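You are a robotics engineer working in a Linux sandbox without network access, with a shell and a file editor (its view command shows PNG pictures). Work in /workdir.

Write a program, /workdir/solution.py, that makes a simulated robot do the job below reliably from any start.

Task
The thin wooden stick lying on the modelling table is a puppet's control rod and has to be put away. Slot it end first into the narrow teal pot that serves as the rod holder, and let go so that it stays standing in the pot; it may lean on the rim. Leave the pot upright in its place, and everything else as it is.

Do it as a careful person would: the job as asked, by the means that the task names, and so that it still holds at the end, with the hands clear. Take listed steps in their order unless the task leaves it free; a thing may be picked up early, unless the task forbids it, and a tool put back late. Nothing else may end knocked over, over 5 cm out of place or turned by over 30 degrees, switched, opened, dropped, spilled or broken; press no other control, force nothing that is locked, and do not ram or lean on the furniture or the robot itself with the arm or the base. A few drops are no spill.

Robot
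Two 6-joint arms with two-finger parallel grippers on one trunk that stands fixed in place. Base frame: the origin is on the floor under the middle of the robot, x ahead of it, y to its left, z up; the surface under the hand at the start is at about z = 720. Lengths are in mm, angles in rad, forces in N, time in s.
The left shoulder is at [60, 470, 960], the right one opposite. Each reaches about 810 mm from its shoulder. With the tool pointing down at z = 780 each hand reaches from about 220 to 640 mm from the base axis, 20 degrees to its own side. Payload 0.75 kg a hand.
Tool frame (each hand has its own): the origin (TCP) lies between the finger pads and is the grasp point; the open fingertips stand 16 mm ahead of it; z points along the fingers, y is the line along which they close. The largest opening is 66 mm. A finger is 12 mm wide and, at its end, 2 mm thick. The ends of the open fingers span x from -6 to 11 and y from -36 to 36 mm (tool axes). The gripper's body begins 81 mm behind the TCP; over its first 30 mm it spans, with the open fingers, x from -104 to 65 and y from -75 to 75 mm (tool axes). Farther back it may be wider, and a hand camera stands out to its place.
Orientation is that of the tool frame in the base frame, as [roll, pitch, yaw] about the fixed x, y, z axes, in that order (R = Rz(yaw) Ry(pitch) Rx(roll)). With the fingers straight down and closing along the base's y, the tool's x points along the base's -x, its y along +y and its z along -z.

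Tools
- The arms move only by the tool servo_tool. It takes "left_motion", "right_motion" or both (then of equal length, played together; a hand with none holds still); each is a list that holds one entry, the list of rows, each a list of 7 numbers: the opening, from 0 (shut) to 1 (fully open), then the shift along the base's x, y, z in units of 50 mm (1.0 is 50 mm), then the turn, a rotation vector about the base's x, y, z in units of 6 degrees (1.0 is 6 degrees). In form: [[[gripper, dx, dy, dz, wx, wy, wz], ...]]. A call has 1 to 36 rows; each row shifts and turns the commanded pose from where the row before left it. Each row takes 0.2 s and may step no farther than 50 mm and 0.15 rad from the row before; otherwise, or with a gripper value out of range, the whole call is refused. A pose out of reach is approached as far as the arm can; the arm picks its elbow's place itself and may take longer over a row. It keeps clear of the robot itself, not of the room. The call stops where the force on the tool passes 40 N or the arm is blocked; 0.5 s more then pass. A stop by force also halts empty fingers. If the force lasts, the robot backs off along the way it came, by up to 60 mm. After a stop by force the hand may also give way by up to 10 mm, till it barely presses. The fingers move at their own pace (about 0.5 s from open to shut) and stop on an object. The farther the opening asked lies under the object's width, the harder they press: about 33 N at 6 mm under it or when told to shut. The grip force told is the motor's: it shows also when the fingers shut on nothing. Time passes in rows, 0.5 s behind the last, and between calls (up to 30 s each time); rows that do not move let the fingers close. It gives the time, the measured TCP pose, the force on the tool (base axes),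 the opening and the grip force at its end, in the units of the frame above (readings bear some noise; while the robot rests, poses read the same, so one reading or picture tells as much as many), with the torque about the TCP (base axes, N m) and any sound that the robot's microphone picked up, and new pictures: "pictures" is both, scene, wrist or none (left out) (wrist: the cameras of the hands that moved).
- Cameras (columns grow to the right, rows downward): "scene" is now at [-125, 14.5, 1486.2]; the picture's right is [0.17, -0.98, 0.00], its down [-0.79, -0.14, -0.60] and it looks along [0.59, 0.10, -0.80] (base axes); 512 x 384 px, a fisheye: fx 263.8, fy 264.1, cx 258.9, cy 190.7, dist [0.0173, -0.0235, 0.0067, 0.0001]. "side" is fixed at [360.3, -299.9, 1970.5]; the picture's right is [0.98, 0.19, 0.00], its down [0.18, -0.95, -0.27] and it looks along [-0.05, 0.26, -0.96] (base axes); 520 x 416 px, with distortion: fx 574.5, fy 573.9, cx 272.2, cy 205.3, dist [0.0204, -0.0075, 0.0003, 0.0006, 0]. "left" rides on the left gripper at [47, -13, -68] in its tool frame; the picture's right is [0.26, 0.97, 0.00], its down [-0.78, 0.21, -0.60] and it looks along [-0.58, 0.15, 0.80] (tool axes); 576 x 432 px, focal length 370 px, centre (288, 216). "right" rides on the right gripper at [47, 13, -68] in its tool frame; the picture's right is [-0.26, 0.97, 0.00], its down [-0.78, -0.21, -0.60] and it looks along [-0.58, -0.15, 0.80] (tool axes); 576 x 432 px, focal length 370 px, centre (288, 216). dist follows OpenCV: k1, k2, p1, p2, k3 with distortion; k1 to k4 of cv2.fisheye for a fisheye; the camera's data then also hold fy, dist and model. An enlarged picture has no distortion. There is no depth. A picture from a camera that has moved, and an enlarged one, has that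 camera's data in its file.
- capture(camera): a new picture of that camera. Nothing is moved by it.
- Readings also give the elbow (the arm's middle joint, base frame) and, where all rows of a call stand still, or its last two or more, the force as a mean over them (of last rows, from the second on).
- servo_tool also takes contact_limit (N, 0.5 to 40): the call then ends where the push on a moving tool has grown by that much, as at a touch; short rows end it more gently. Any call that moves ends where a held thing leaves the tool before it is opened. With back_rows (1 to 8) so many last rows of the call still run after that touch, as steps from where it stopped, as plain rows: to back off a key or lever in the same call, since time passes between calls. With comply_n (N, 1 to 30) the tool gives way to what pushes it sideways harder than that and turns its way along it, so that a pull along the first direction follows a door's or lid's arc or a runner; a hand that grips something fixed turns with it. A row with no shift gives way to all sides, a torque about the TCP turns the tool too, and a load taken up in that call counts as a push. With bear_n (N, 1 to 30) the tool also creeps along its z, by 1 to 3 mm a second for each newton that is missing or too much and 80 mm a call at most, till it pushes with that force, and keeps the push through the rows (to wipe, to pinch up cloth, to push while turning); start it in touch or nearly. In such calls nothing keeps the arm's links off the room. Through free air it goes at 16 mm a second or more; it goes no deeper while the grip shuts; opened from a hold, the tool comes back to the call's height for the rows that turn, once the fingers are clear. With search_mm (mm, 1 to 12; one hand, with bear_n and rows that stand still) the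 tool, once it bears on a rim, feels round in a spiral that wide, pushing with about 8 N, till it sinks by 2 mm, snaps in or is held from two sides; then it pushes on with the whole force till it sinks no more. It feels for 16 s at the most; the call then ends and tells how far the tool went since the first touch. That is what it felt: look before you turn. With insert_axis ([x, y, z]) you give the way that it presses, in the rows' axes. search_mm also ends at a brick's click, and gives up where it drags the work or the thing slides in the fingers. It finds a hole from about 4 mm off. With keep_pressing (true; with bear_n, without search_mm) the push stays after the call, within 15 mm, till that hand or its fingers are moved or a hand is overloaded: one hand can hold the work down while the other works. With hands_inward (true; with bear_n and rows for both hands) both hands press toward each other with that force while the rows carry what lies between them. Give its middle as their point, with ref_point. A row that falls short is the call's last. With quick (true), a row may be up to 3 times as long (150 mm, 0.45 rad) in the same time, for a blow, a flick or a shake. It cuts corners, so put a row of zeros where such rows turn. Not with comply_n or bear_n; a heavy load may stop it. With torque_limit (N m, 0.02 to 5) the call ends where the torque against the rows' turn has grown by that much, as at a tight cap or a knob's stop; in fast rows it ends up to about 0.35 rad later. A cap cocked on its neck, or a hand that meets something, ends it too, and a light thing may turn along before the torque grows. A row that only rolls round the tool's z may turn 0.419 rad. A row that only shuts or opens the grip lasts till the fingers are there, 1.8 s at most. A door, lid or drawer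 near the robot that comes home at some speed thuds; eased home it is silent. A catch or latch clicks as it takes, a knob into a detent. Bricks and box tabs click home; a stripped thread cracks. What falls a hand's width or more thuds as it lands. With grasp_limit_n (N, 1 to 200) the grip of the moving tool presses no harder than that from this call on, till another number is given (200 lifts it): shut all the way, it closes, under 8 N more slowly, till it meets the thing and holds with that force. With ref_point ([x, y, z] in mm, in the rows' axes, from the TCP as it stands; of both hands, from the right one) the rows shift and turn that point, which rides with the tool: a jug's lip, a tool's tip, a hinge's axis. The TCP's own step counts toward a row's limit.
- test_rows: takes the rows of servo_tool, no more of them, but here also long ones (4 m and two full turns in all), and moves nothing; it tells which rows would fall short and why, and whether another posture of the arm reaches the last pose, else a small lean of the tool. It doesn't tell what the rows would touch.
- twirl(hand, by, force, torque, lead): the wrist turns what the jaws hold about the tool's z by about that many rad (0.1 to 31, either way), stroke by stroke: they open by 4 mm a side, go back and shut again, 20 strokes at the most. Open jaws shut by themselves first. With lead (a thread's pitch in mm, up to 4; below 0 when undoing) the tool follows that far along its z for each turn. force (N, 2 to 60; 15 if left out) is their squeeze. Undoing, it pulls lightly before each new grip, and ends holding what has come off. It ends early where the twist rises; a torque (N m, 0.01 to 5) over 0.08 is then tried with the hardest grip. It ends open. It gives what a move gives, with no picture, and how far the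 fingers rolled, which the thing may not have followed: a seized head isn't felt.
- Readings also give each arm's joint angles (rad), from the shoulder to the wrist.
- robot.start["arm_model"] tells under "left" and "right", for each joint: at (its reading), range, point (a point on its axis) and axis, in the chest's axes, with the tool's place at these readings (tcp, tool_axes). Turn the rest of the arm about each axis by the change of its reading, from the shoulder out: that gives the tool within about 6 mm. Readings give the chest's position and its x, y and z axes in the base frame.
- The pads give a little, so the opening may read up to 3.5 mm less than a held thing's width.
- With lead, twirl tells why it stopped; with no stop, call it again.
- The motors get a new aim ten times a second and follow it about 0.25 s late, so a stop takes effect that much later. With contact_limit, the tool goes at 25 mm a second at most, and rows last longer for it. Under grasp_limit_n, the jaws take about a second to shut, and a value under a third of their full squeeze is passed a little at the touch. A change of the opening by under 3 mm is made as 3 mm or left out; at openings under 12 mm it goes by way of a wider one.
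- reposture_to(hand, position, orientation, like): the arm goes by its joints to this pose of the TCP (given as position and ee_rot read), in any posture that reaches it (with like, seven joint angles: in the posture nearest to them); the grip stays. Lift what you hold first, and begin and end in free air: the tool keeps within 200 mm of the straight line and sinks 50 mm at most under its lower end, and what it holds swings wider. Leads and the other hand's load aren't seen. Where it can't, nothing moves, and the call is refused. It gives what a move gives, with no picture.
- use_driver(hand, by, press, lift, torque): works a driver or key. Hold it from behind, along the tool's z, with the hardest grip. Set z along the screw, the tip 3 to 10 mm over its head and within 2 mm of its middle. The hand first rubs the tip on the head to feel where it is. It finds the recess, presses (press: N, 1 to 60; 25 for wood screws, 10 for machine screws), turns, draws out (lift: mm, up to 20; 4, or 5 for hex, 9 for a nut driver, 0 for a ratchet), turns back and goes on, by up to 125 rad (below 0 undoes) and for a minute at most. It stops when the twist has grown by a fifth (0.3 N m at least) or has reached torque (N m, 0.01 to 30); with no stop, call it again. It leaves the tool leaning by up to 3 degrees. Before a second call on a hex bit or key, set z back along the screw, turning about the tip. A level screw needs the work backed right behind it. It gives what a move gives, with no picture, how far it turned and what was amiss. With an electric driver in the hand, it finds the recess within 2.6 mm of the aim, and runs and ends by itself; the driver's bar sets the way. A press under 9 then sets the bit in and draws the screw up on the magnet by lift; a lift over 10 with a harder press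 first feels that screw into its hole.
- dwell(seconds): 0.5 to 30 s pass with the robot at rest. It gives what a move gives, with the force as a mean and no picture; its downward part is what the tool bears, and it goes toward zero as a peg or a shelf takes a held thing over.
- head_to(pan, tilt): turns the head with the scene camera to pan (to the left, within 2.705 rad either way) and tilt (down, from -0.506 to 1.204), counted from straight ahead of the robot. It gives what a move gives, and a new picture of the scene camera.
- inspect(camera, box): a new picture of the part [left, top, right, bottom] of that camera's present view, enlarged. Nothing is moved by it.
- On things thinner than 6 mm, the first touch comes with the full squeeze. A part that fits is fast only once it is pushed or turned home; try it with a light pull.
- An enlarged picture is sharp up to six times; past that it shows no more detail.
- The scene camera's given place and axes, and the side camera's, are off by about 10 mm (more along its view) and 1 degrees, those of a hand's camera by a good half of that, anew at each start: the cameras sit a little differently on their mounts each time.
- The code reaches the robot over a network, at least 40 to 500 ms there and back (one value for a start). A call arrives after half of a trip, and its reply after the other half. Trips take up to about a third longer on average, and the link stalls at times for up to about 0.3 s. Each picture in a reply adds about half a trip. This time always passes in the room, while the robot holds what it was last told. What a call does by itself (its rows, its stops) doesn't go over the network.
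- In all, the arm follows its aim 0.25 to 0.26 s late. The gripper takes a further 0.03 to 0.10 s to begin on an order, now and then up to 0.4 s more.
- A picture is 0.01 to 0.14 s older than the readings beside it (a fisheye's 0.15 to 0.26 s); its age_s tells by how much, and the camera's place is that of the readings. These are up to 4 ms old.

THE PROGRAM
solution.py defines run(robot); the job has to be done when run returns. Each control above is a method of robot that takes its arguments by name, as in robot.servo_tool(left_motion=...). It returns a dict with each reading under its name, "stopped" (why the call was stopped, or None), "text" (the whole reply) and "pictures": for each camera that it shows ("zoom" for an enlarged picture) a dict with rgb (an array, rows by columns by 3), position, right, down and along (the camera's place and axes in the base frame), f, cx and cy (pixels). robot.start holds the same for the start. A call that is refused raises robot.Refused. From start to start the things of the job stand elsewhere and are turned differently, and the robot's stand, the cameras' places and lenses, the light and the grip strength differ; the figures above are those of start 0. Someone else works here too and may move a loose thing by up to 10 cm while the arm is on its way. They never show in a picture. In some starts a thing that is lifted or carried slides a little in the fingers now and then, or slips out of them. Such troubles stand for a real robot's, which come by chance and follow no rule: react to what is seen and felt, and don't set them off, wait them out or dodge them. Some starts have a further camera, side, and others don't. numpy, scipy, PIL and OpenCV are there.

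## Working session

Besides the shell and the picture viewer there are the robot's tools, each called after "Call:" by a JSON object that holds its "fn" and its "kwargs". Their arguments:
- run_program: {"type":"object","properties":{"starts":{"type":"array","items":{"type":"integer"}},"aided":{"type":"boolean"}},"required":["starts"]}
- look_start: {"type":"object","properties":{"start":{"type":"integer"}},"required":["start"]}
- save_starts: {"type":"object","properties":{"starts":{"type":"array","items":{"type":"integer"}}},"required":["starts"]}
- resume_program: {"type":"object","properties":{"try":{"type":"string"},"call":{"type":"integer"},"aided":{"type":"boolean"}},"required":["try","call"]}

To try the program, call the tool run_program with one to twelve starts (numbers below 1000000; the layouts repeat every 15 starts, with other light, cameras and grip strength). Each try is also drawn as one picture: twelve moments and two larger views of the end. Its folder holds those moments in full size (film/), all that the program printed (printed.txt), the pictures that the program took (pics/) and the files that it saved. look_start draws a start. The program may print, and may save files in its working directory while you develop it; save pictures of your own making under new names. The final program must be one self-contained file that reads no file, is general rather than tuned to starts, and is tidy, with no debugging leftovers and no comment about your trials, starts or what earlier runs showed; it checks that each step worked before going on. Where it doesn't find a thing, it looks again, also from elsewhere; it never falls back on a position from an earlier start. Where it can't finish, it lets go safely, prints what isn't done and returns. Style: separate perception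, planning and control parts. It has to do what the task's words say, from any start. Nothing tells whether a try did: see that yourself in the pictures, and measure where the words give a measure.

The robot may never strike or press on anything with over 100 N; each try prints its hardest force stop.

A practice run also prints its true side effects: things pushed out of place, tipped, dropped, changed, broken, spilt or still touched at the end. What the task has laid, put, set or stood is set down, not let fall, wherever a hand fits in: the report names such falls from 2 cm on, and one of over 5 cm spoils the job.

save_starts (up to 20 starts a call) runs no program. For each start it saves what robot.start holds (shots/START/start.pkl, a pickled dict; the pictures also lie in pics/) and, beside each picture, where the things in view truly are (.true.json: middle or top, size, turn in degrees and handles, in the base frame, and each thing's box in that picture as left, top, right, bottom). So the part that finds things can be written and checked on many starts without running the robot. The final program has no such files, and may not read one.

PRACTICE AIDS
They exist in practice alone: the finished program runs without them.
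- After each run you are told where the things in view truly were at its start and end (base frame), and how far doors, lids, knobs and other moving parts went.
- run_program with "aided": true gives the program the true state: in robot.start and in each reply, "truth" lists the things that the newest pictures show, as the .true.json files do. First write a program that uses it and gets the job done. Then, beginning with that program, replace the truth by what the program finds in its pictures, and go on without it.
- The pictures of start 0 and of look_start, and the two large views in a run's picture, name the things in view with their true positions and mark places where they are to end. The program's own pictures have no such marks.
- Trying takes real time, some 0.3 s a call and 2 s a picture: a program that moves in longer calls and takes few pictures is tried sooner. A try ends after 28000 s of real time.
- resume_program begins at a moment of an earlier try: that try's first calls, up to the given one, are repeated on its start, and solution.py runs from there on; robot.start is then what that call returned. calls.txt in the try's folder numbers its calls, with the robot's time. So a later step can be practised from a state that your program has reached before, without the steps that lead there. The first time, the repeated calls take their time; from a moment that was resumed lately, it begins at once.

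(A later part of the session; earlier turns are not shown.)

View /workdir/runs/009_start1007/film.png

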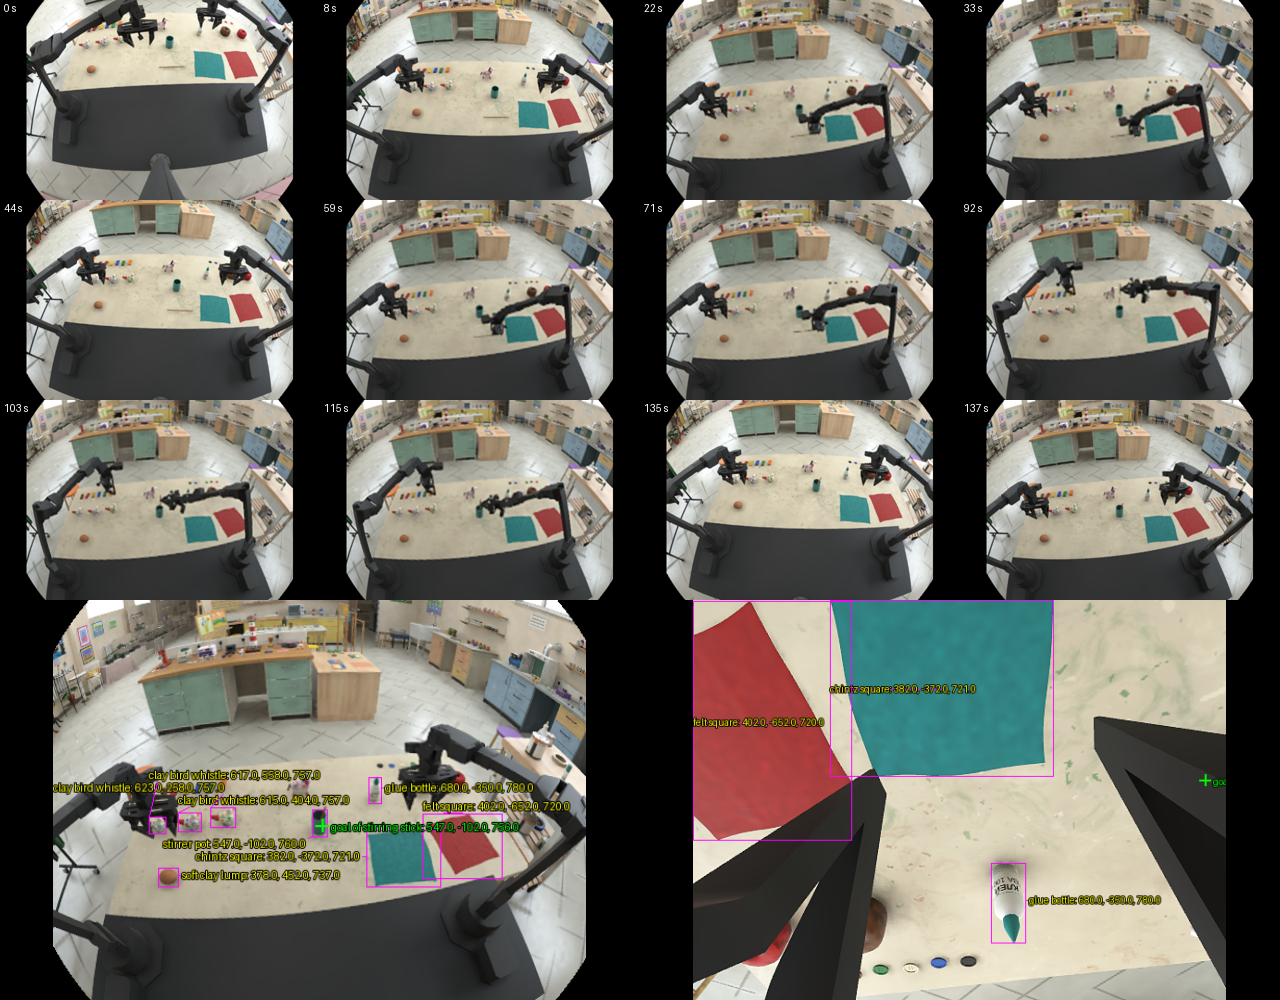

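Call:
{"fn": "run_program", "kwargs": {"starts": [1013,1014,1015,1016,1017,1018,1019,1020,1021,1022,1023,1024]}}

```text
start 1013: the program ran to its end; ended at 94 s after 66 calls; force stops 0; side effects: none; picture: runs/010_start1013/film.png
truly, at the start (base frame, mm): stirring stick middle [360.0, -105.0, 724.0], turned 0.0 degrees; stirrer pot middle [499.0, 68.0, 760.0], turned 11.0 degrees; chintz square middle [382.0, -372.0, 721.0], its own corners [[282.0, -249.0, 721.0], [257.0, -465.0, 721.0], [476.0, -491.0, 722.0], [500.0, -274.0, 721.0]], 100% lying open; clay bird whistle middle [623.0, 258.0, 757.0], turned -76.0 degrees; glue bottle middle [680.0, -350.0, 780.0], turned -90.0 degrees
truly, at the end (base frame, mm): stirring stick middle [490.0, 85.0, 801.0], turned 165.0 degrees; stirrer pot middle [499.0, 68.0, 760.0], turned 11.0 degrees; soft clay lump middle [378.0, 452.0, 737.0]; chintz square middle [382.0, -372.0, 721.0], its own corners [[282.0, -249.0, 721.0], [257.0, -465.0, 721.0], [476.0, -491.0, 722.0], [500.0, -274.0, 721.0]], 100% lying open; clay bird whistle middle [615.0, 404.0, 757.0], turned -79.0 degrees; clay bird whistle middle [623.0, 258.0, 757.0], turned -76.0 degrees; clay bird whistle middle [617.0, 558.0, 757.0], turned -81.0 degrees; glue bottle middle [680.0, -350.0, 780.0], turned -90.0 degrees
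Done: the rod stands in the pot.

start 1014: the program ran to its end; ended at 94 s after 66 calls; force stops 0; side effects: none; picture: runs/010_start1014/film.png
truly, at the start (base frame, mm): stirring stick middle [410.0, -155.0, 724.0], turned 0.0 degrees; stirrer pot middle [612.0, 52.0, 760.0], turned -140.0 degrees; chintz square middle [432.0, -422.0, 721.0], its own corners [[332.0, -299.0, 721.0], [307.0, -515.0, 721.0], [526.0, -541.0, 722.0], [550.0, -324.0, 721.0]], 100% lying open; soft clay lump middle [428.0, 402.0, 737.0]; clay bird whistle middle [673.0, 208.0, 757.0], turned -76.0 degrees
truly, at the end (base frame, mm): stirring stick middle [595.0, 64.0, 806.0], turned 125.0 degrees; stirrer pot middle [612.0, 52.0, 760.0], turned -140.0 degrees; soft clay lump middle [428.0, 402.0, 737.0]; chintz square middle [432.0, -422.0, 721.0], its own corners [[332.0, -299.0, 721.0], [307.0, -515.0, 721.0], [526.0, -541.0, 722.0], [550.0, -324.0, 721.0]], 100% lying open; clay bird whistle middle [665.0, 354.0, 757.0], turned -79.0 degrees; clay bird whistle middle [673.0, 208.0, 757.0], turned -76.0 degrees
Done: the rod stands in the pot.

start 1015: the program ran to its end; ended at 143 s after 105 calls; force stops 0; side effects: none; picture: runs/010_start1015/film.png
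truly, at the start (base frame, mm): stirring stick middle [360.0, -105.0, 724.0], turned 0.0 degrees; stirrer pot middle [508.0, -44.0, 760.0], turned 50.0 degrees; clay bird whistle middle [623.0, 258.0, 757.0], turned -76.0 degrees; chintz square middle [382.0, -372.0, 721.0], its own corners [[282.0, -249.0, 721.0], [257.0, -465.0, 721.0], [476.0, -491.0, 722.0], [500.0, -274.0, 721.0]], 100% lying open
truly, at the end (base frame, mm): stirring stick middle [495.0, -59.0, 801.0], turned 156.0 degrees; stirrer pot middle [508.0, -44.0, 760.0], turned 50.0 degrees; soft clay lump middle [378.0, 452.0, 737.0]; chintz square middle [382.0, -372.0, 721.0], its own corners [[282.0, -249.0, 721.0], [257.0, -465.0, 721.0], [476.0, -491.0, 722.0], [500.0, -274.0, 721.0]], 100% lying open; clay bird whistle middle [615.0, 404.0, 757.0], turned -79.0 degrees; clay bird whistle middle [623.0, 258.0, 757.0], turned -76.0 degrees; glue bottle middle [680.0, -350.0, 780.0], turned -90.0 degrees; clay bird whistle middle [617.0, 558.0, 757.0], turned -81.0 degrees
Setback: the rod has slipped out of the fingers.
Setback: the rod is not where it was.
Done: the rod stands in the pot.

start 1016: the program ran to its end; ended at 89 s after 71 calls; force stops 0; side effects: none; picture: runs/010_start1016/film.png
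truly, at the start (base frame, mm): stirring stick middle [360.0, -155.0, 724.0], turned 0.0 degrees; stirrer pot middle [596.0, -59.0, 760.0], turned -125.0 degrees; clay bird whistle middle [623.0, 208.0, 757.0], turned -76.0 degrees; chintz square middle [382.0, -422.0, 721.0], its own corners [[282.0, -299.0, 721.0], [257.0, -515.0, 721.0], [476.0, -541.0, 722.0], [500.0, -324.0, 721.0]], 100% lying open; soft clay lump middle [378.0, 402.0, 737.0]; clay bird whistle middle [615.0, 354.0, 757.0], turned -79.0 degrees
truly, at the end (base frame, mm): stirring stick middle [596.0, -39.0, 801.0], turned 160.0 degrees; stirrer pot middle [596.0, -59.0, 760.0], turned -125.0 degrees; soft clay lump middle [378.0, 402.0, 737.0]; chintz square middle [382.0, -422.0, 721.0], its own corners [[282.0, -299.0, 721.0], [257.0, -515.0, 721.0], [476.0, -541.0, 722.0], [500.0, -324.0, 721.0]], 100% lying open; clay bird whistle middle [615.0, 354.0, 757.0], turned -79.0 degrees; clay bird whistle middle [623.0, 208.0, 757.0], turned -76.0 degrees; clay bird whistle middle [617.0, 508.0, 757.0], turned -81.0 degrees; glue bottle middle [680.0, -400.0, 780.0], turned -90.0 degrees
Done: the rod stands in the pot.

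start 1017: the program ran to its end; ended at 100 s after 75 calls; force stops 0; side effects: none; picture: runs/010_start1017/film.png
truly, at the start (base frame, mm): stirring stick middle [410.0, -105.0, 724.0], turned 0.0 degrees; stirrer pot middle [490.0, 90.0, 760.0], turned 23.0 degrees
truly, at the end (base frame, mm): stirring stick middle [489.0, 110.0, 801.0], turned 148.0 degrees; stirrer pot middle [490.0, 90.0, 760.0], turned 23.0 degrees; chintz square middle [432.0, -372.0, 721.0], its own corners [[332.0, -249.0, 721.0], [307.0, -465.0, 721.0], [526.0, -491.0, 722.0], [550.0, -274.0, 721.0]], 100% lying open; soft clay lump middle [428.0, 452.0, 737.0]; clay bird whistle middle [665.0, 404.0, 757.0], turned -79.0 degrees; clay bird whistle middle [673.0, 258.0, 757.0], turned -76.0 degrees
Setback: the rod is not where it was.
Done: the rod stands in the pot.

start 1018: the program ran to its end; ended at 97 s after 68 calls; force stops 0; side effects: none; picture: runs/010_start1018/film.png
truly, at the start (base frame, mm): stirring stick middle [410.0, -155.0, 724.0], turned 0.0 degrees; stirrer pot middle [571.0, 71.0, 760.0], turned 24.0 degrees; chintz square middle [432.0, -422.0, 721.0], its own corners [[332.0, -299.0, 721.0], [307.0, -515.0, 721.0], [526.0, -541.0, 722.0], [550.0, -324.0, 721.0]], 100% lying open; soft clay lump middle [428.0, 402.0, 737.0]
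truly, at the end (base frame, mm): stirring stick middle [569.0, 91.0, 801.0], turned 153.0 degrees; stirrer pot middle [571.0, 71.0, 760.0], turned 24.0 degrees; soft clay lump middle [428.0, 402.0, 737.0]; chintz square middle [432.0, -422.0, 721.0], its own corners [[332.0, -299.0, 721.0], [307.0, -515.0, 721.0], [526.0, -541.0, 722.0], [550.0, -324.0, 721.0]], 100% lying open; clay bird whistle middle [665.0, 354.0, 757.0], turned -79.0 degrees; clay bird whistle middle [673.0, 208.0, 757.0], turned -76.0 degrees
Done: the rod stands in the pot.

start 1019: the program ran to its end; ended at 105 s after 70 calls; force stops 0; side effects: none; picture: runs/010_start1019/film.png
truly, at the start (base frame, mm): stirring stick middle [360.0, -55.0, 724.0], turned 0.0 degrees; stirrer pot middle [554.0, 175.0, 760.0], turned 94.0 degrees; clay bird whistle middle [623.0, 308.0, 757.0], turned -76.0 degrees; clay bird whistle middle [615.0, 454.0, 757.0], turned -79.0 degrees; soft clay lump middle [378.0, 502.0, 737.0]; chintz square middle [382.0, -322.0, 721.0], its own corners [[282.0, -199.0, 721.0], [257.0, -415.0, 721.0], [476.0, -441.0, 722.0], [500.0, -224.0, 721.0]], 100% lying open; clay bird whistle middle [617.0, 608.0, 757.0], turned -81.0 degrees
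truly, at the end (base frame, mm): stirring stick middle [557.0, 155.0, 801.0], turned -144.0 degrees; stirrer pot middle [554.0, 175.0, 760.0], turned 94.0 degrees; chintz square middle [382.0, -322.0, 721.0], its own corners [[282.0, -199.0, 721.0], [257.0, -415.0, 721.0], [476.0, -441.0, 722.0], [500.0, -224.0, 721.0]], 100% lying open; soft clay lump middle [378.0, 502.0, 737.0]; clay bird whistle middle [623.0, 308.0, 757.0], turned -76.0 degrees; clay bird whistle middle [615.0, 454.0, 757.0], turned -79.0 degrees; felt square middle [402.0, -602.0, 720.0], its own corners [[263.0, -495.0, 721.0], [292.0, -732.0, 721.0], [532.0, -705.0, 721.0], [503.0, -468.0, 721.0]], 100% lying open; glue bottle middle [680.0, -300.0, 780.0], turned -90.0 degrees
Done: the rod stands in the pot.

start 1020: the program ran to its end; ended at 89 s after 65 calls; force stops 0; side effects: none; picture: runs/010_start1020/film.png
truly, at the start (base frame, mm): stirring stick middle [360.0, -105.0, 724.0], turned 0.0 degrees; stirrer pot middle [471.0, 123.0, 760.0], turned 99.0 degrees
truly, at the end (base frame, mm): stirring stick middle [470.0, 142.0, 801.0], turned 166.0 degrees; stirrer pot middle [471.0, 123.0, 760.0], turned 99.0 degrees; soft clay lump middle [378.0, 452.0, 737.0]; chintz square middle [382.0, -372.0, 721.0], its own corners [[282.0, -249.0, 721.0], [257.0, -465.0, 721.0], [476.0, -491.0, 722.0], [500.0, -274.0, 721.0]], 100% lying open; clay bird whistle middle [615.0, 404.0, 757.0], turned -79.0 degrees; clay bird whistle middle [623.0, 258.0, 757.0], turned -76.0 degrees; clay bird whistle middle [617.0, 558.0, 757.0], turned -81.0 degrees; glue bottle middle [680.0, -350.0, 780.0], turned -90.0 degrees
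Done: the rod stands in the pot.

start 1021: the program ran to its end; ended at 87 s after 70 calls; force stops 0; side effects: none; picture: runs/010_start1021/film.png
truly, at the start (base frame, mm): stirring stick middle [360.0, -105.0, 724.0], turned 0.0 degrees; stirrer pot middle [642.0, 66.0, 760.0], turned 7.0 degrees; chintz square middle [382.0, -372.0, 721.0], its own corners [[282.0, -249.0, 721.0], [257.0, -465.0, 721.0], [476.0, -491.0, 722.0], [500.0, -274.0, 721.0]], 100% lying open; clay bird whistle middle [623.0, 258.0, 757.0], turned -76.0 degrees; soft clay lump middle [378.0, 452.0, 737.0]; glue bottle middle [680.0, -350.0, 780.0], turned -90.0 degrees
truly, at the end (base frame, mm): stirring stick middle [643.0, 86.0, 803.0], turned -159.0 degrees; stirrer pot middle [642.0, 66.0, 760.0], turned 7.0 degrees; chintz square middle [382.0, -372.0, 721.0], its own corners [[282.0, -249.0, 721.0], [257.0, -465.0, 721.0], [476.0, -491.0, 722.0], [500.0, -274.0, 721.0]], 100% lying open; soft clay lump middle [378.0, 452.0, 737.0]; clay bird whistle middle [615.0, 404.0, 757.0], turned -79.0 degrees; clay bird whistle middle [623.0, 258.0, 757.0], turned -76.0 degrees; glue bottle middle [680.0, -350.0, 780.0], turned -90.0 degrees; felt square middle [402.0, -652.0, 720.0], its own corners [[263.0, -545.0, 721.0], [292.0, -781.0, 721.0], [532.0, -755.0, 721.0], [503.0, -518.0, 721.0]], 100% lying open
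Done: the rod stands in the pot.

start 1022: the program ran to its end; ended at 83 s after 64 calls; force stops 0; side effects: none; picture: runs/010_start1022/film.png
truly, at the start (base frame, mm): stirring stick middle [360.0, -105.0, 724.0], turned 0.0 degrees; stirrer pot middle [547.0, -102.0, 760.0], turned 100.0 degrees; chintz square middle [382.0, -372.0, 721.0], its own corners [[282.0, -249.0, 721.0], [257.0, -465.0, 721.0], [476.0, -491.0, 722.0], [500.0, -274.0, 721.0]], 100% lying open; clay bird whistle middle [623.0, 258.0, 757.0], turned -76.0 degrees
truly, at the end (base frame, mm): stirring stick middle [545.0, -82.0, 802.0], turned 164.0 degrees; stirrer pot middle [547.0, -102.0, 760.0], turned 100.0 degrees; soft clay lump middle [378.0, 452.0, 737.0]; chintz square middle [382.0, -372.0, 721.0], its own corners [[282.0, -249.0, 721.0], [257.0, -465.0, 721.0], [476.0, -491.0, 722.0], [500.0, -274.0, 721.0]], 100% lying open; clay bird whistle middle [615.0, 404.0, 757.0], turned -79.0 degrees; clay bird whistle middle [623.0, 258.0, 757.0], turned -76.0 degrees; glue bottle middle [680.0, -350.0, 780.0], turned -90.0 degrees; felt square middle [402.0, -652.0, 720.0], its own corners [[263.0, -545.0, 721.0], [292.0, -781.0, 721.0], [532.0, -755.0, 721.0], [503.0, -518.0, 721.0]], 100% lying open; clay bird whistle middle [617.0, 558.0, 757.0], turned -81.0 degrees
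Done: the rod stands in the pot.

start 1023: the program ran to its end; ended at 88 s after 67 calls; force stops 0; side effects: none; picture: runs/010_start1023/film.png
truly, at the start (base frame, mm): stirring stick middle [360.0, -155.0, 724.0], turned 0.0 degrees; stirrer pot middle [552.0, -101.0, 760.0], turned 97.0 degrees; chintz square middle [382.0, -422.0, 721.0], its own corners [[282.0, -299.0, 721.0], [257.0, -515.0, 721.0], [476.0, -541.0, 722.0], [500.0, -324.0, 721.0]], 100% lying open; glue bottle middle [680.0, -400.0, 780.0], turned -90.0 degrees; clay bird whistle middle [623.0, 208.0, 757.0], turned -76.0 degrees
truly, at the end (base frame, mm): stirring stick middle [564.0, -118.0, 807.0], turned 168.0 degrees; stirrer pot middle [552.0, -101.0, 760.0], turned 96.0 degrees; soft clay lump middle [378.0, 402.0, 737.0]; chintz square middle [382.0, -422.0, 721.0], its own corners [[282.0, -299.0, 721.0], [257.0, -515.0, 721.0], [476.0, -541.0, 722.0], [500.0, -324.0, 721.0]], 100% lying open; clay bird whistle middle [615.0, 354.0, 757.0], turned -79.0 degrees; clay bird whistle middle [623.0, 208.0, 757.0], turned -76.0 degrees; clay bird whistle middle [617.0, 508.0, 757.0], turned -81.0 degrees; glue bottle middle [680.0, -400.0, 780.0], turned -90.0 degrees
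Done: the rod stands in the pot.

start 1024: the program ran to its end; ended at 146 s after 81 calls; force stops 0; side effects: none; picture: runs/010_start1024/film.png
truly, at the start (base frame, mm): stirring stick middle [360.0, -105.0, 724.0], turned 0.0 degrees; stirrer pot middle [548.0, 99.0, 760.0], turned -152.0 degrees; chintz square middle [382.0, -372.0, 721.0], its own corners [[282.0, -249.0, 721.0], [257.0, -465.0, 721.0], [476.0, -491.0, 722.0], [500.0, -274.0, 721.0]], 100% lying open; clay bird whistle middle [623.0, 258.0, 757.0], turned -76.0 degrees
truly, at the end (base frame, mm): stirring stick middle [562.0, 85.0, 801.0], turned 54.0 degrees; stirrer pot middle [548.0, 99.0, 760.0], turned -152.0 degrees; chintz square middle [382.0, -372.0, 721.0], its own corners [[282.0, -249.0, 721.0], [257.0, -465.0, 721.0], [476.0, -491.0, 722.0], [500.0, -274.0, 721.0]], 100% lying open; soft clay lump middle [378.0, 452.0, 737.0]; clay bird whistle middle [615.0, 404.0, 757.0], turned -79.0 degrees; clay bird whistle middle [623.0, 258.0, 757.0], turned -76.0 degrees; glue bottle middle [680.0, -350.0, 780.0], turned -90.0 degrees; felt square middle [402.0, -652.0, 720.0], its own corners [[263.0, -545.0, 721.0], [292.0, -781.0, 721.0], [532.0, -755.0, 721.0], [503.0, -518.0, 721.0]], 100% lying open; clay bird whistle middle [617.0, 558.0, 757.0], turned -81.0 degrees
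Setback: the rod is not where it was.
Done: the rod stands in the pot.
```

View /workdir/runs/010_start1015/film.png

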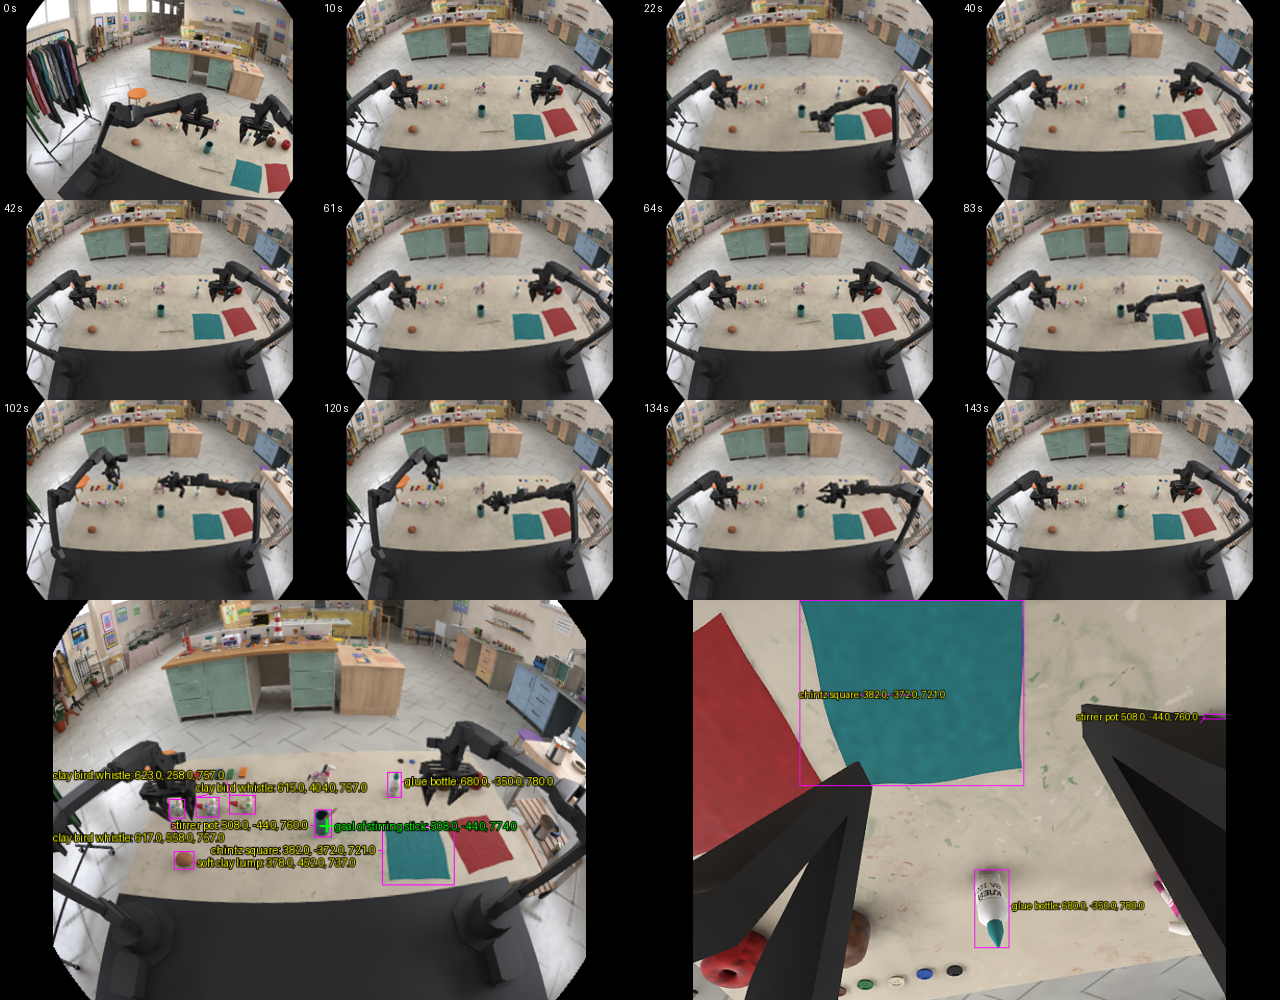

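View /workdir/runs/010_start1024/film.png

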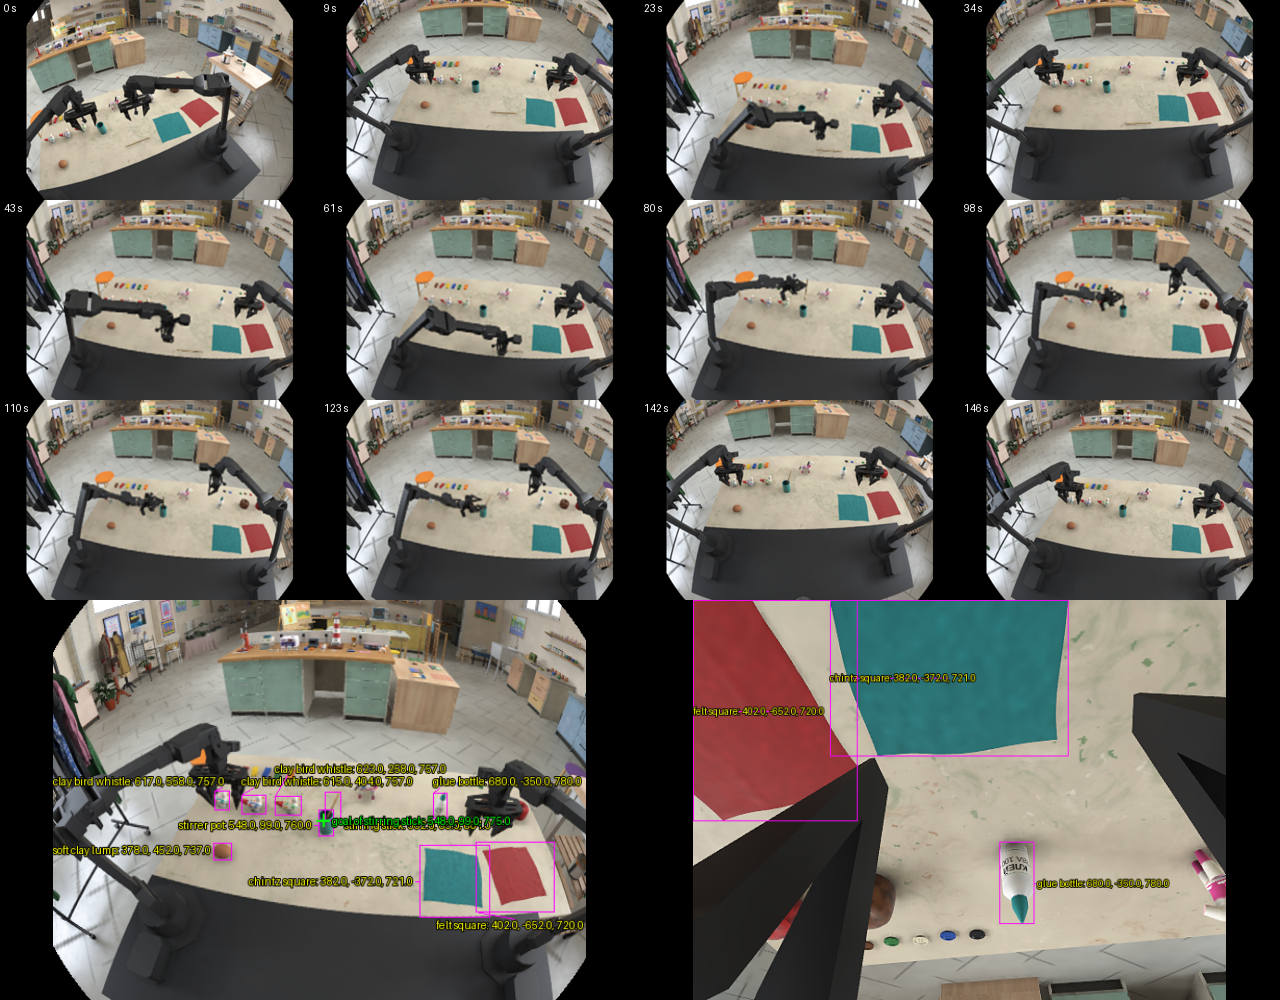

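```bash
cd /workdir && md5sum solution.py && cut -c1-150 runs/010_start1024/calls.txt | head -90; ls runs/010_start1024/pics | tail -12; grep -H . runs/009_*/printed.txt runs/010_*/printed.txt | grep -v "Done:"
```

```text
5360a64bdc4cec4fd089ad331ea1f87a  solution.py
1 3.7 s servo_tool
2 6.7 s servo_tool
3 8.6 s head_to
4 9.3 s inspect
5 11.3 s head_to
6 12.2 s inspect
7 18.0 s servo_tool
8 20.2 s servo_tool
9 20.7 s capture
10 23.0 s servo_tool
11 24.2 s servo_tool
12 24.7 s capture
13 27.2 s servo_tool
14 32.8 s servo_tool
15 34.4 s head_to
16 35.1 s inspect
17 37.0 s head_to
18 37.8 s inspect
19 43.2 s servo_tool
20 45.4 s servo_tool
21 45.9 s capture
22 48.1 s servo_tool
23 49.4 s servo_tool
24 49.9 s capture
25 51.4 s servo_tool
26 52.6 s servo_tool
27 53.8 s servo_tool
28 55.0 s servo_tool
29 56.2 s servo_tool
30 57.4 s servo_tool
31 58.6 s servo_tool
32 59.9 s servo_tool
33 61.1 s servo_tool
34 62.9 s servo_tool
35 65.0 s servo_tool
36 65.5 s inspect
37 74.0 s servo_tool
38 80.0 s servo_tool
39 80.5 s inspect
40 86.4 s servo_tool
41 86.9 s inspect
42 87.7 s capture
43 89.6 s servo_tool
44 90.1 s inspect
45 91.0 s capture
46 92.7 s servo_tool
47 93.9 s servo_tool
48 94.4 s inspect
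49 95.2 s capture
50 96.7 s servo_tool
51 97.9 s servo_tool
52 99.2 s servo_tool
53 99.6 s inspect
54 100.4 s capture
55 102.0 s servo_tool
56 103.2 s servo_tool
57 103.7 s inspect
58 104.5 s capture
59 106.0 s servo_tool
60 107.2 s servo_tool
61 108.5 s servo_tool
62 109.7 s servo_tool
63 110.9 s servo_tool
64 112.1 s servo_tool
65 113.2 s servo_tool
66 114.4 s servo_tool
67 115.6 s servo_tool
68 116.8 s servo_tool
69 118.0 s servo_tool
70 119.4 s servo_tool
71 119.9 s inspect
72 120.7 s capture
73 123.0 s servo_tool
74 125.2 s servo_tool
75 130.8 s servo_tool
76 132.4 s servo_tool
77 140.1 s servo_tool
78 141.7 s head_to
79 142.4 s inspect
80 144.3 s head_to
81 145.1 s inspect
087_zoom.json
087_zoom.png
088_right.json
088_right.png
097_scene.json
097_scene.png
098_zoom.json
098_zoom.png
099_scene.json
099_scene.png
100_zoom.json
100_zoom.png
runs/009_start1003/printed.txt:Setback: the rod is not where it was.
runs/009_start1007/printed.txt:Setback: the rod has slipped out of the fingers.
runs/010_start1015/printed.txt:Setback: the rod has slipped out of the fingers.
runs/010_start1015/printed.txt:Setback: the rod is not where it was.
runs/010_start1017/printed.txt:Setback: the rod is not where it was.
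runs/010_start1024/printed.txt:Setback: the rod is not where it was.
```

```bash
cd /workdir && python3 - <<'E'
import glob
from PIL import Image, ImageDraw
ds=sorted(glob.glob('runs/010_start*'))
W,H=320,260
S=Image.new('RGB',(4*W,3*H))
for i,d in enumerate(ds):
    z=sorted(glob.glob(d+'/pics/*_zoom.png'))[-1]
    im=Image.open(z).convert('RGB'); im.thumbnail((W,H))
    ImageDraw.Draw(im).text((4,4),d[-4:],fill=(255,0,0))
    S.paste(im,((i%4)*W,(i//4)*H))
S.save('ends_010.png')
E
```

```text
(no output)
```

View /workdir/ends_010.png

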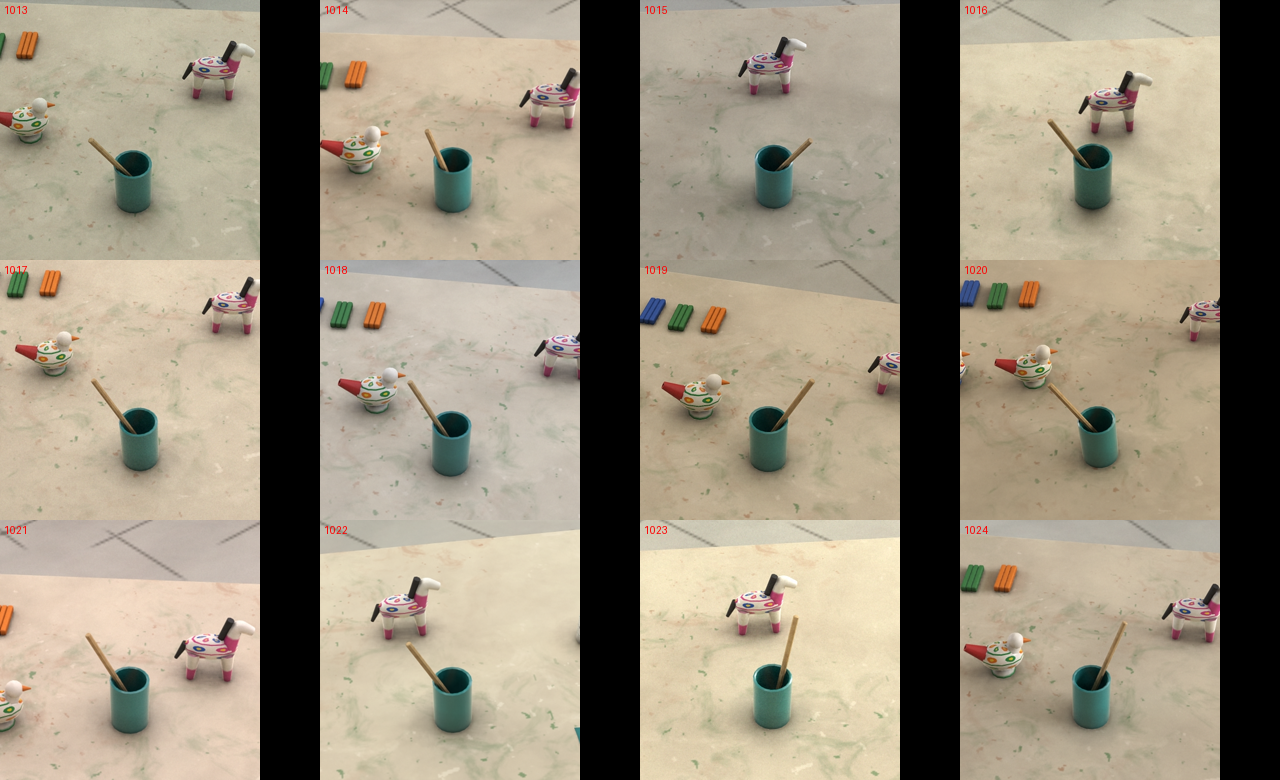

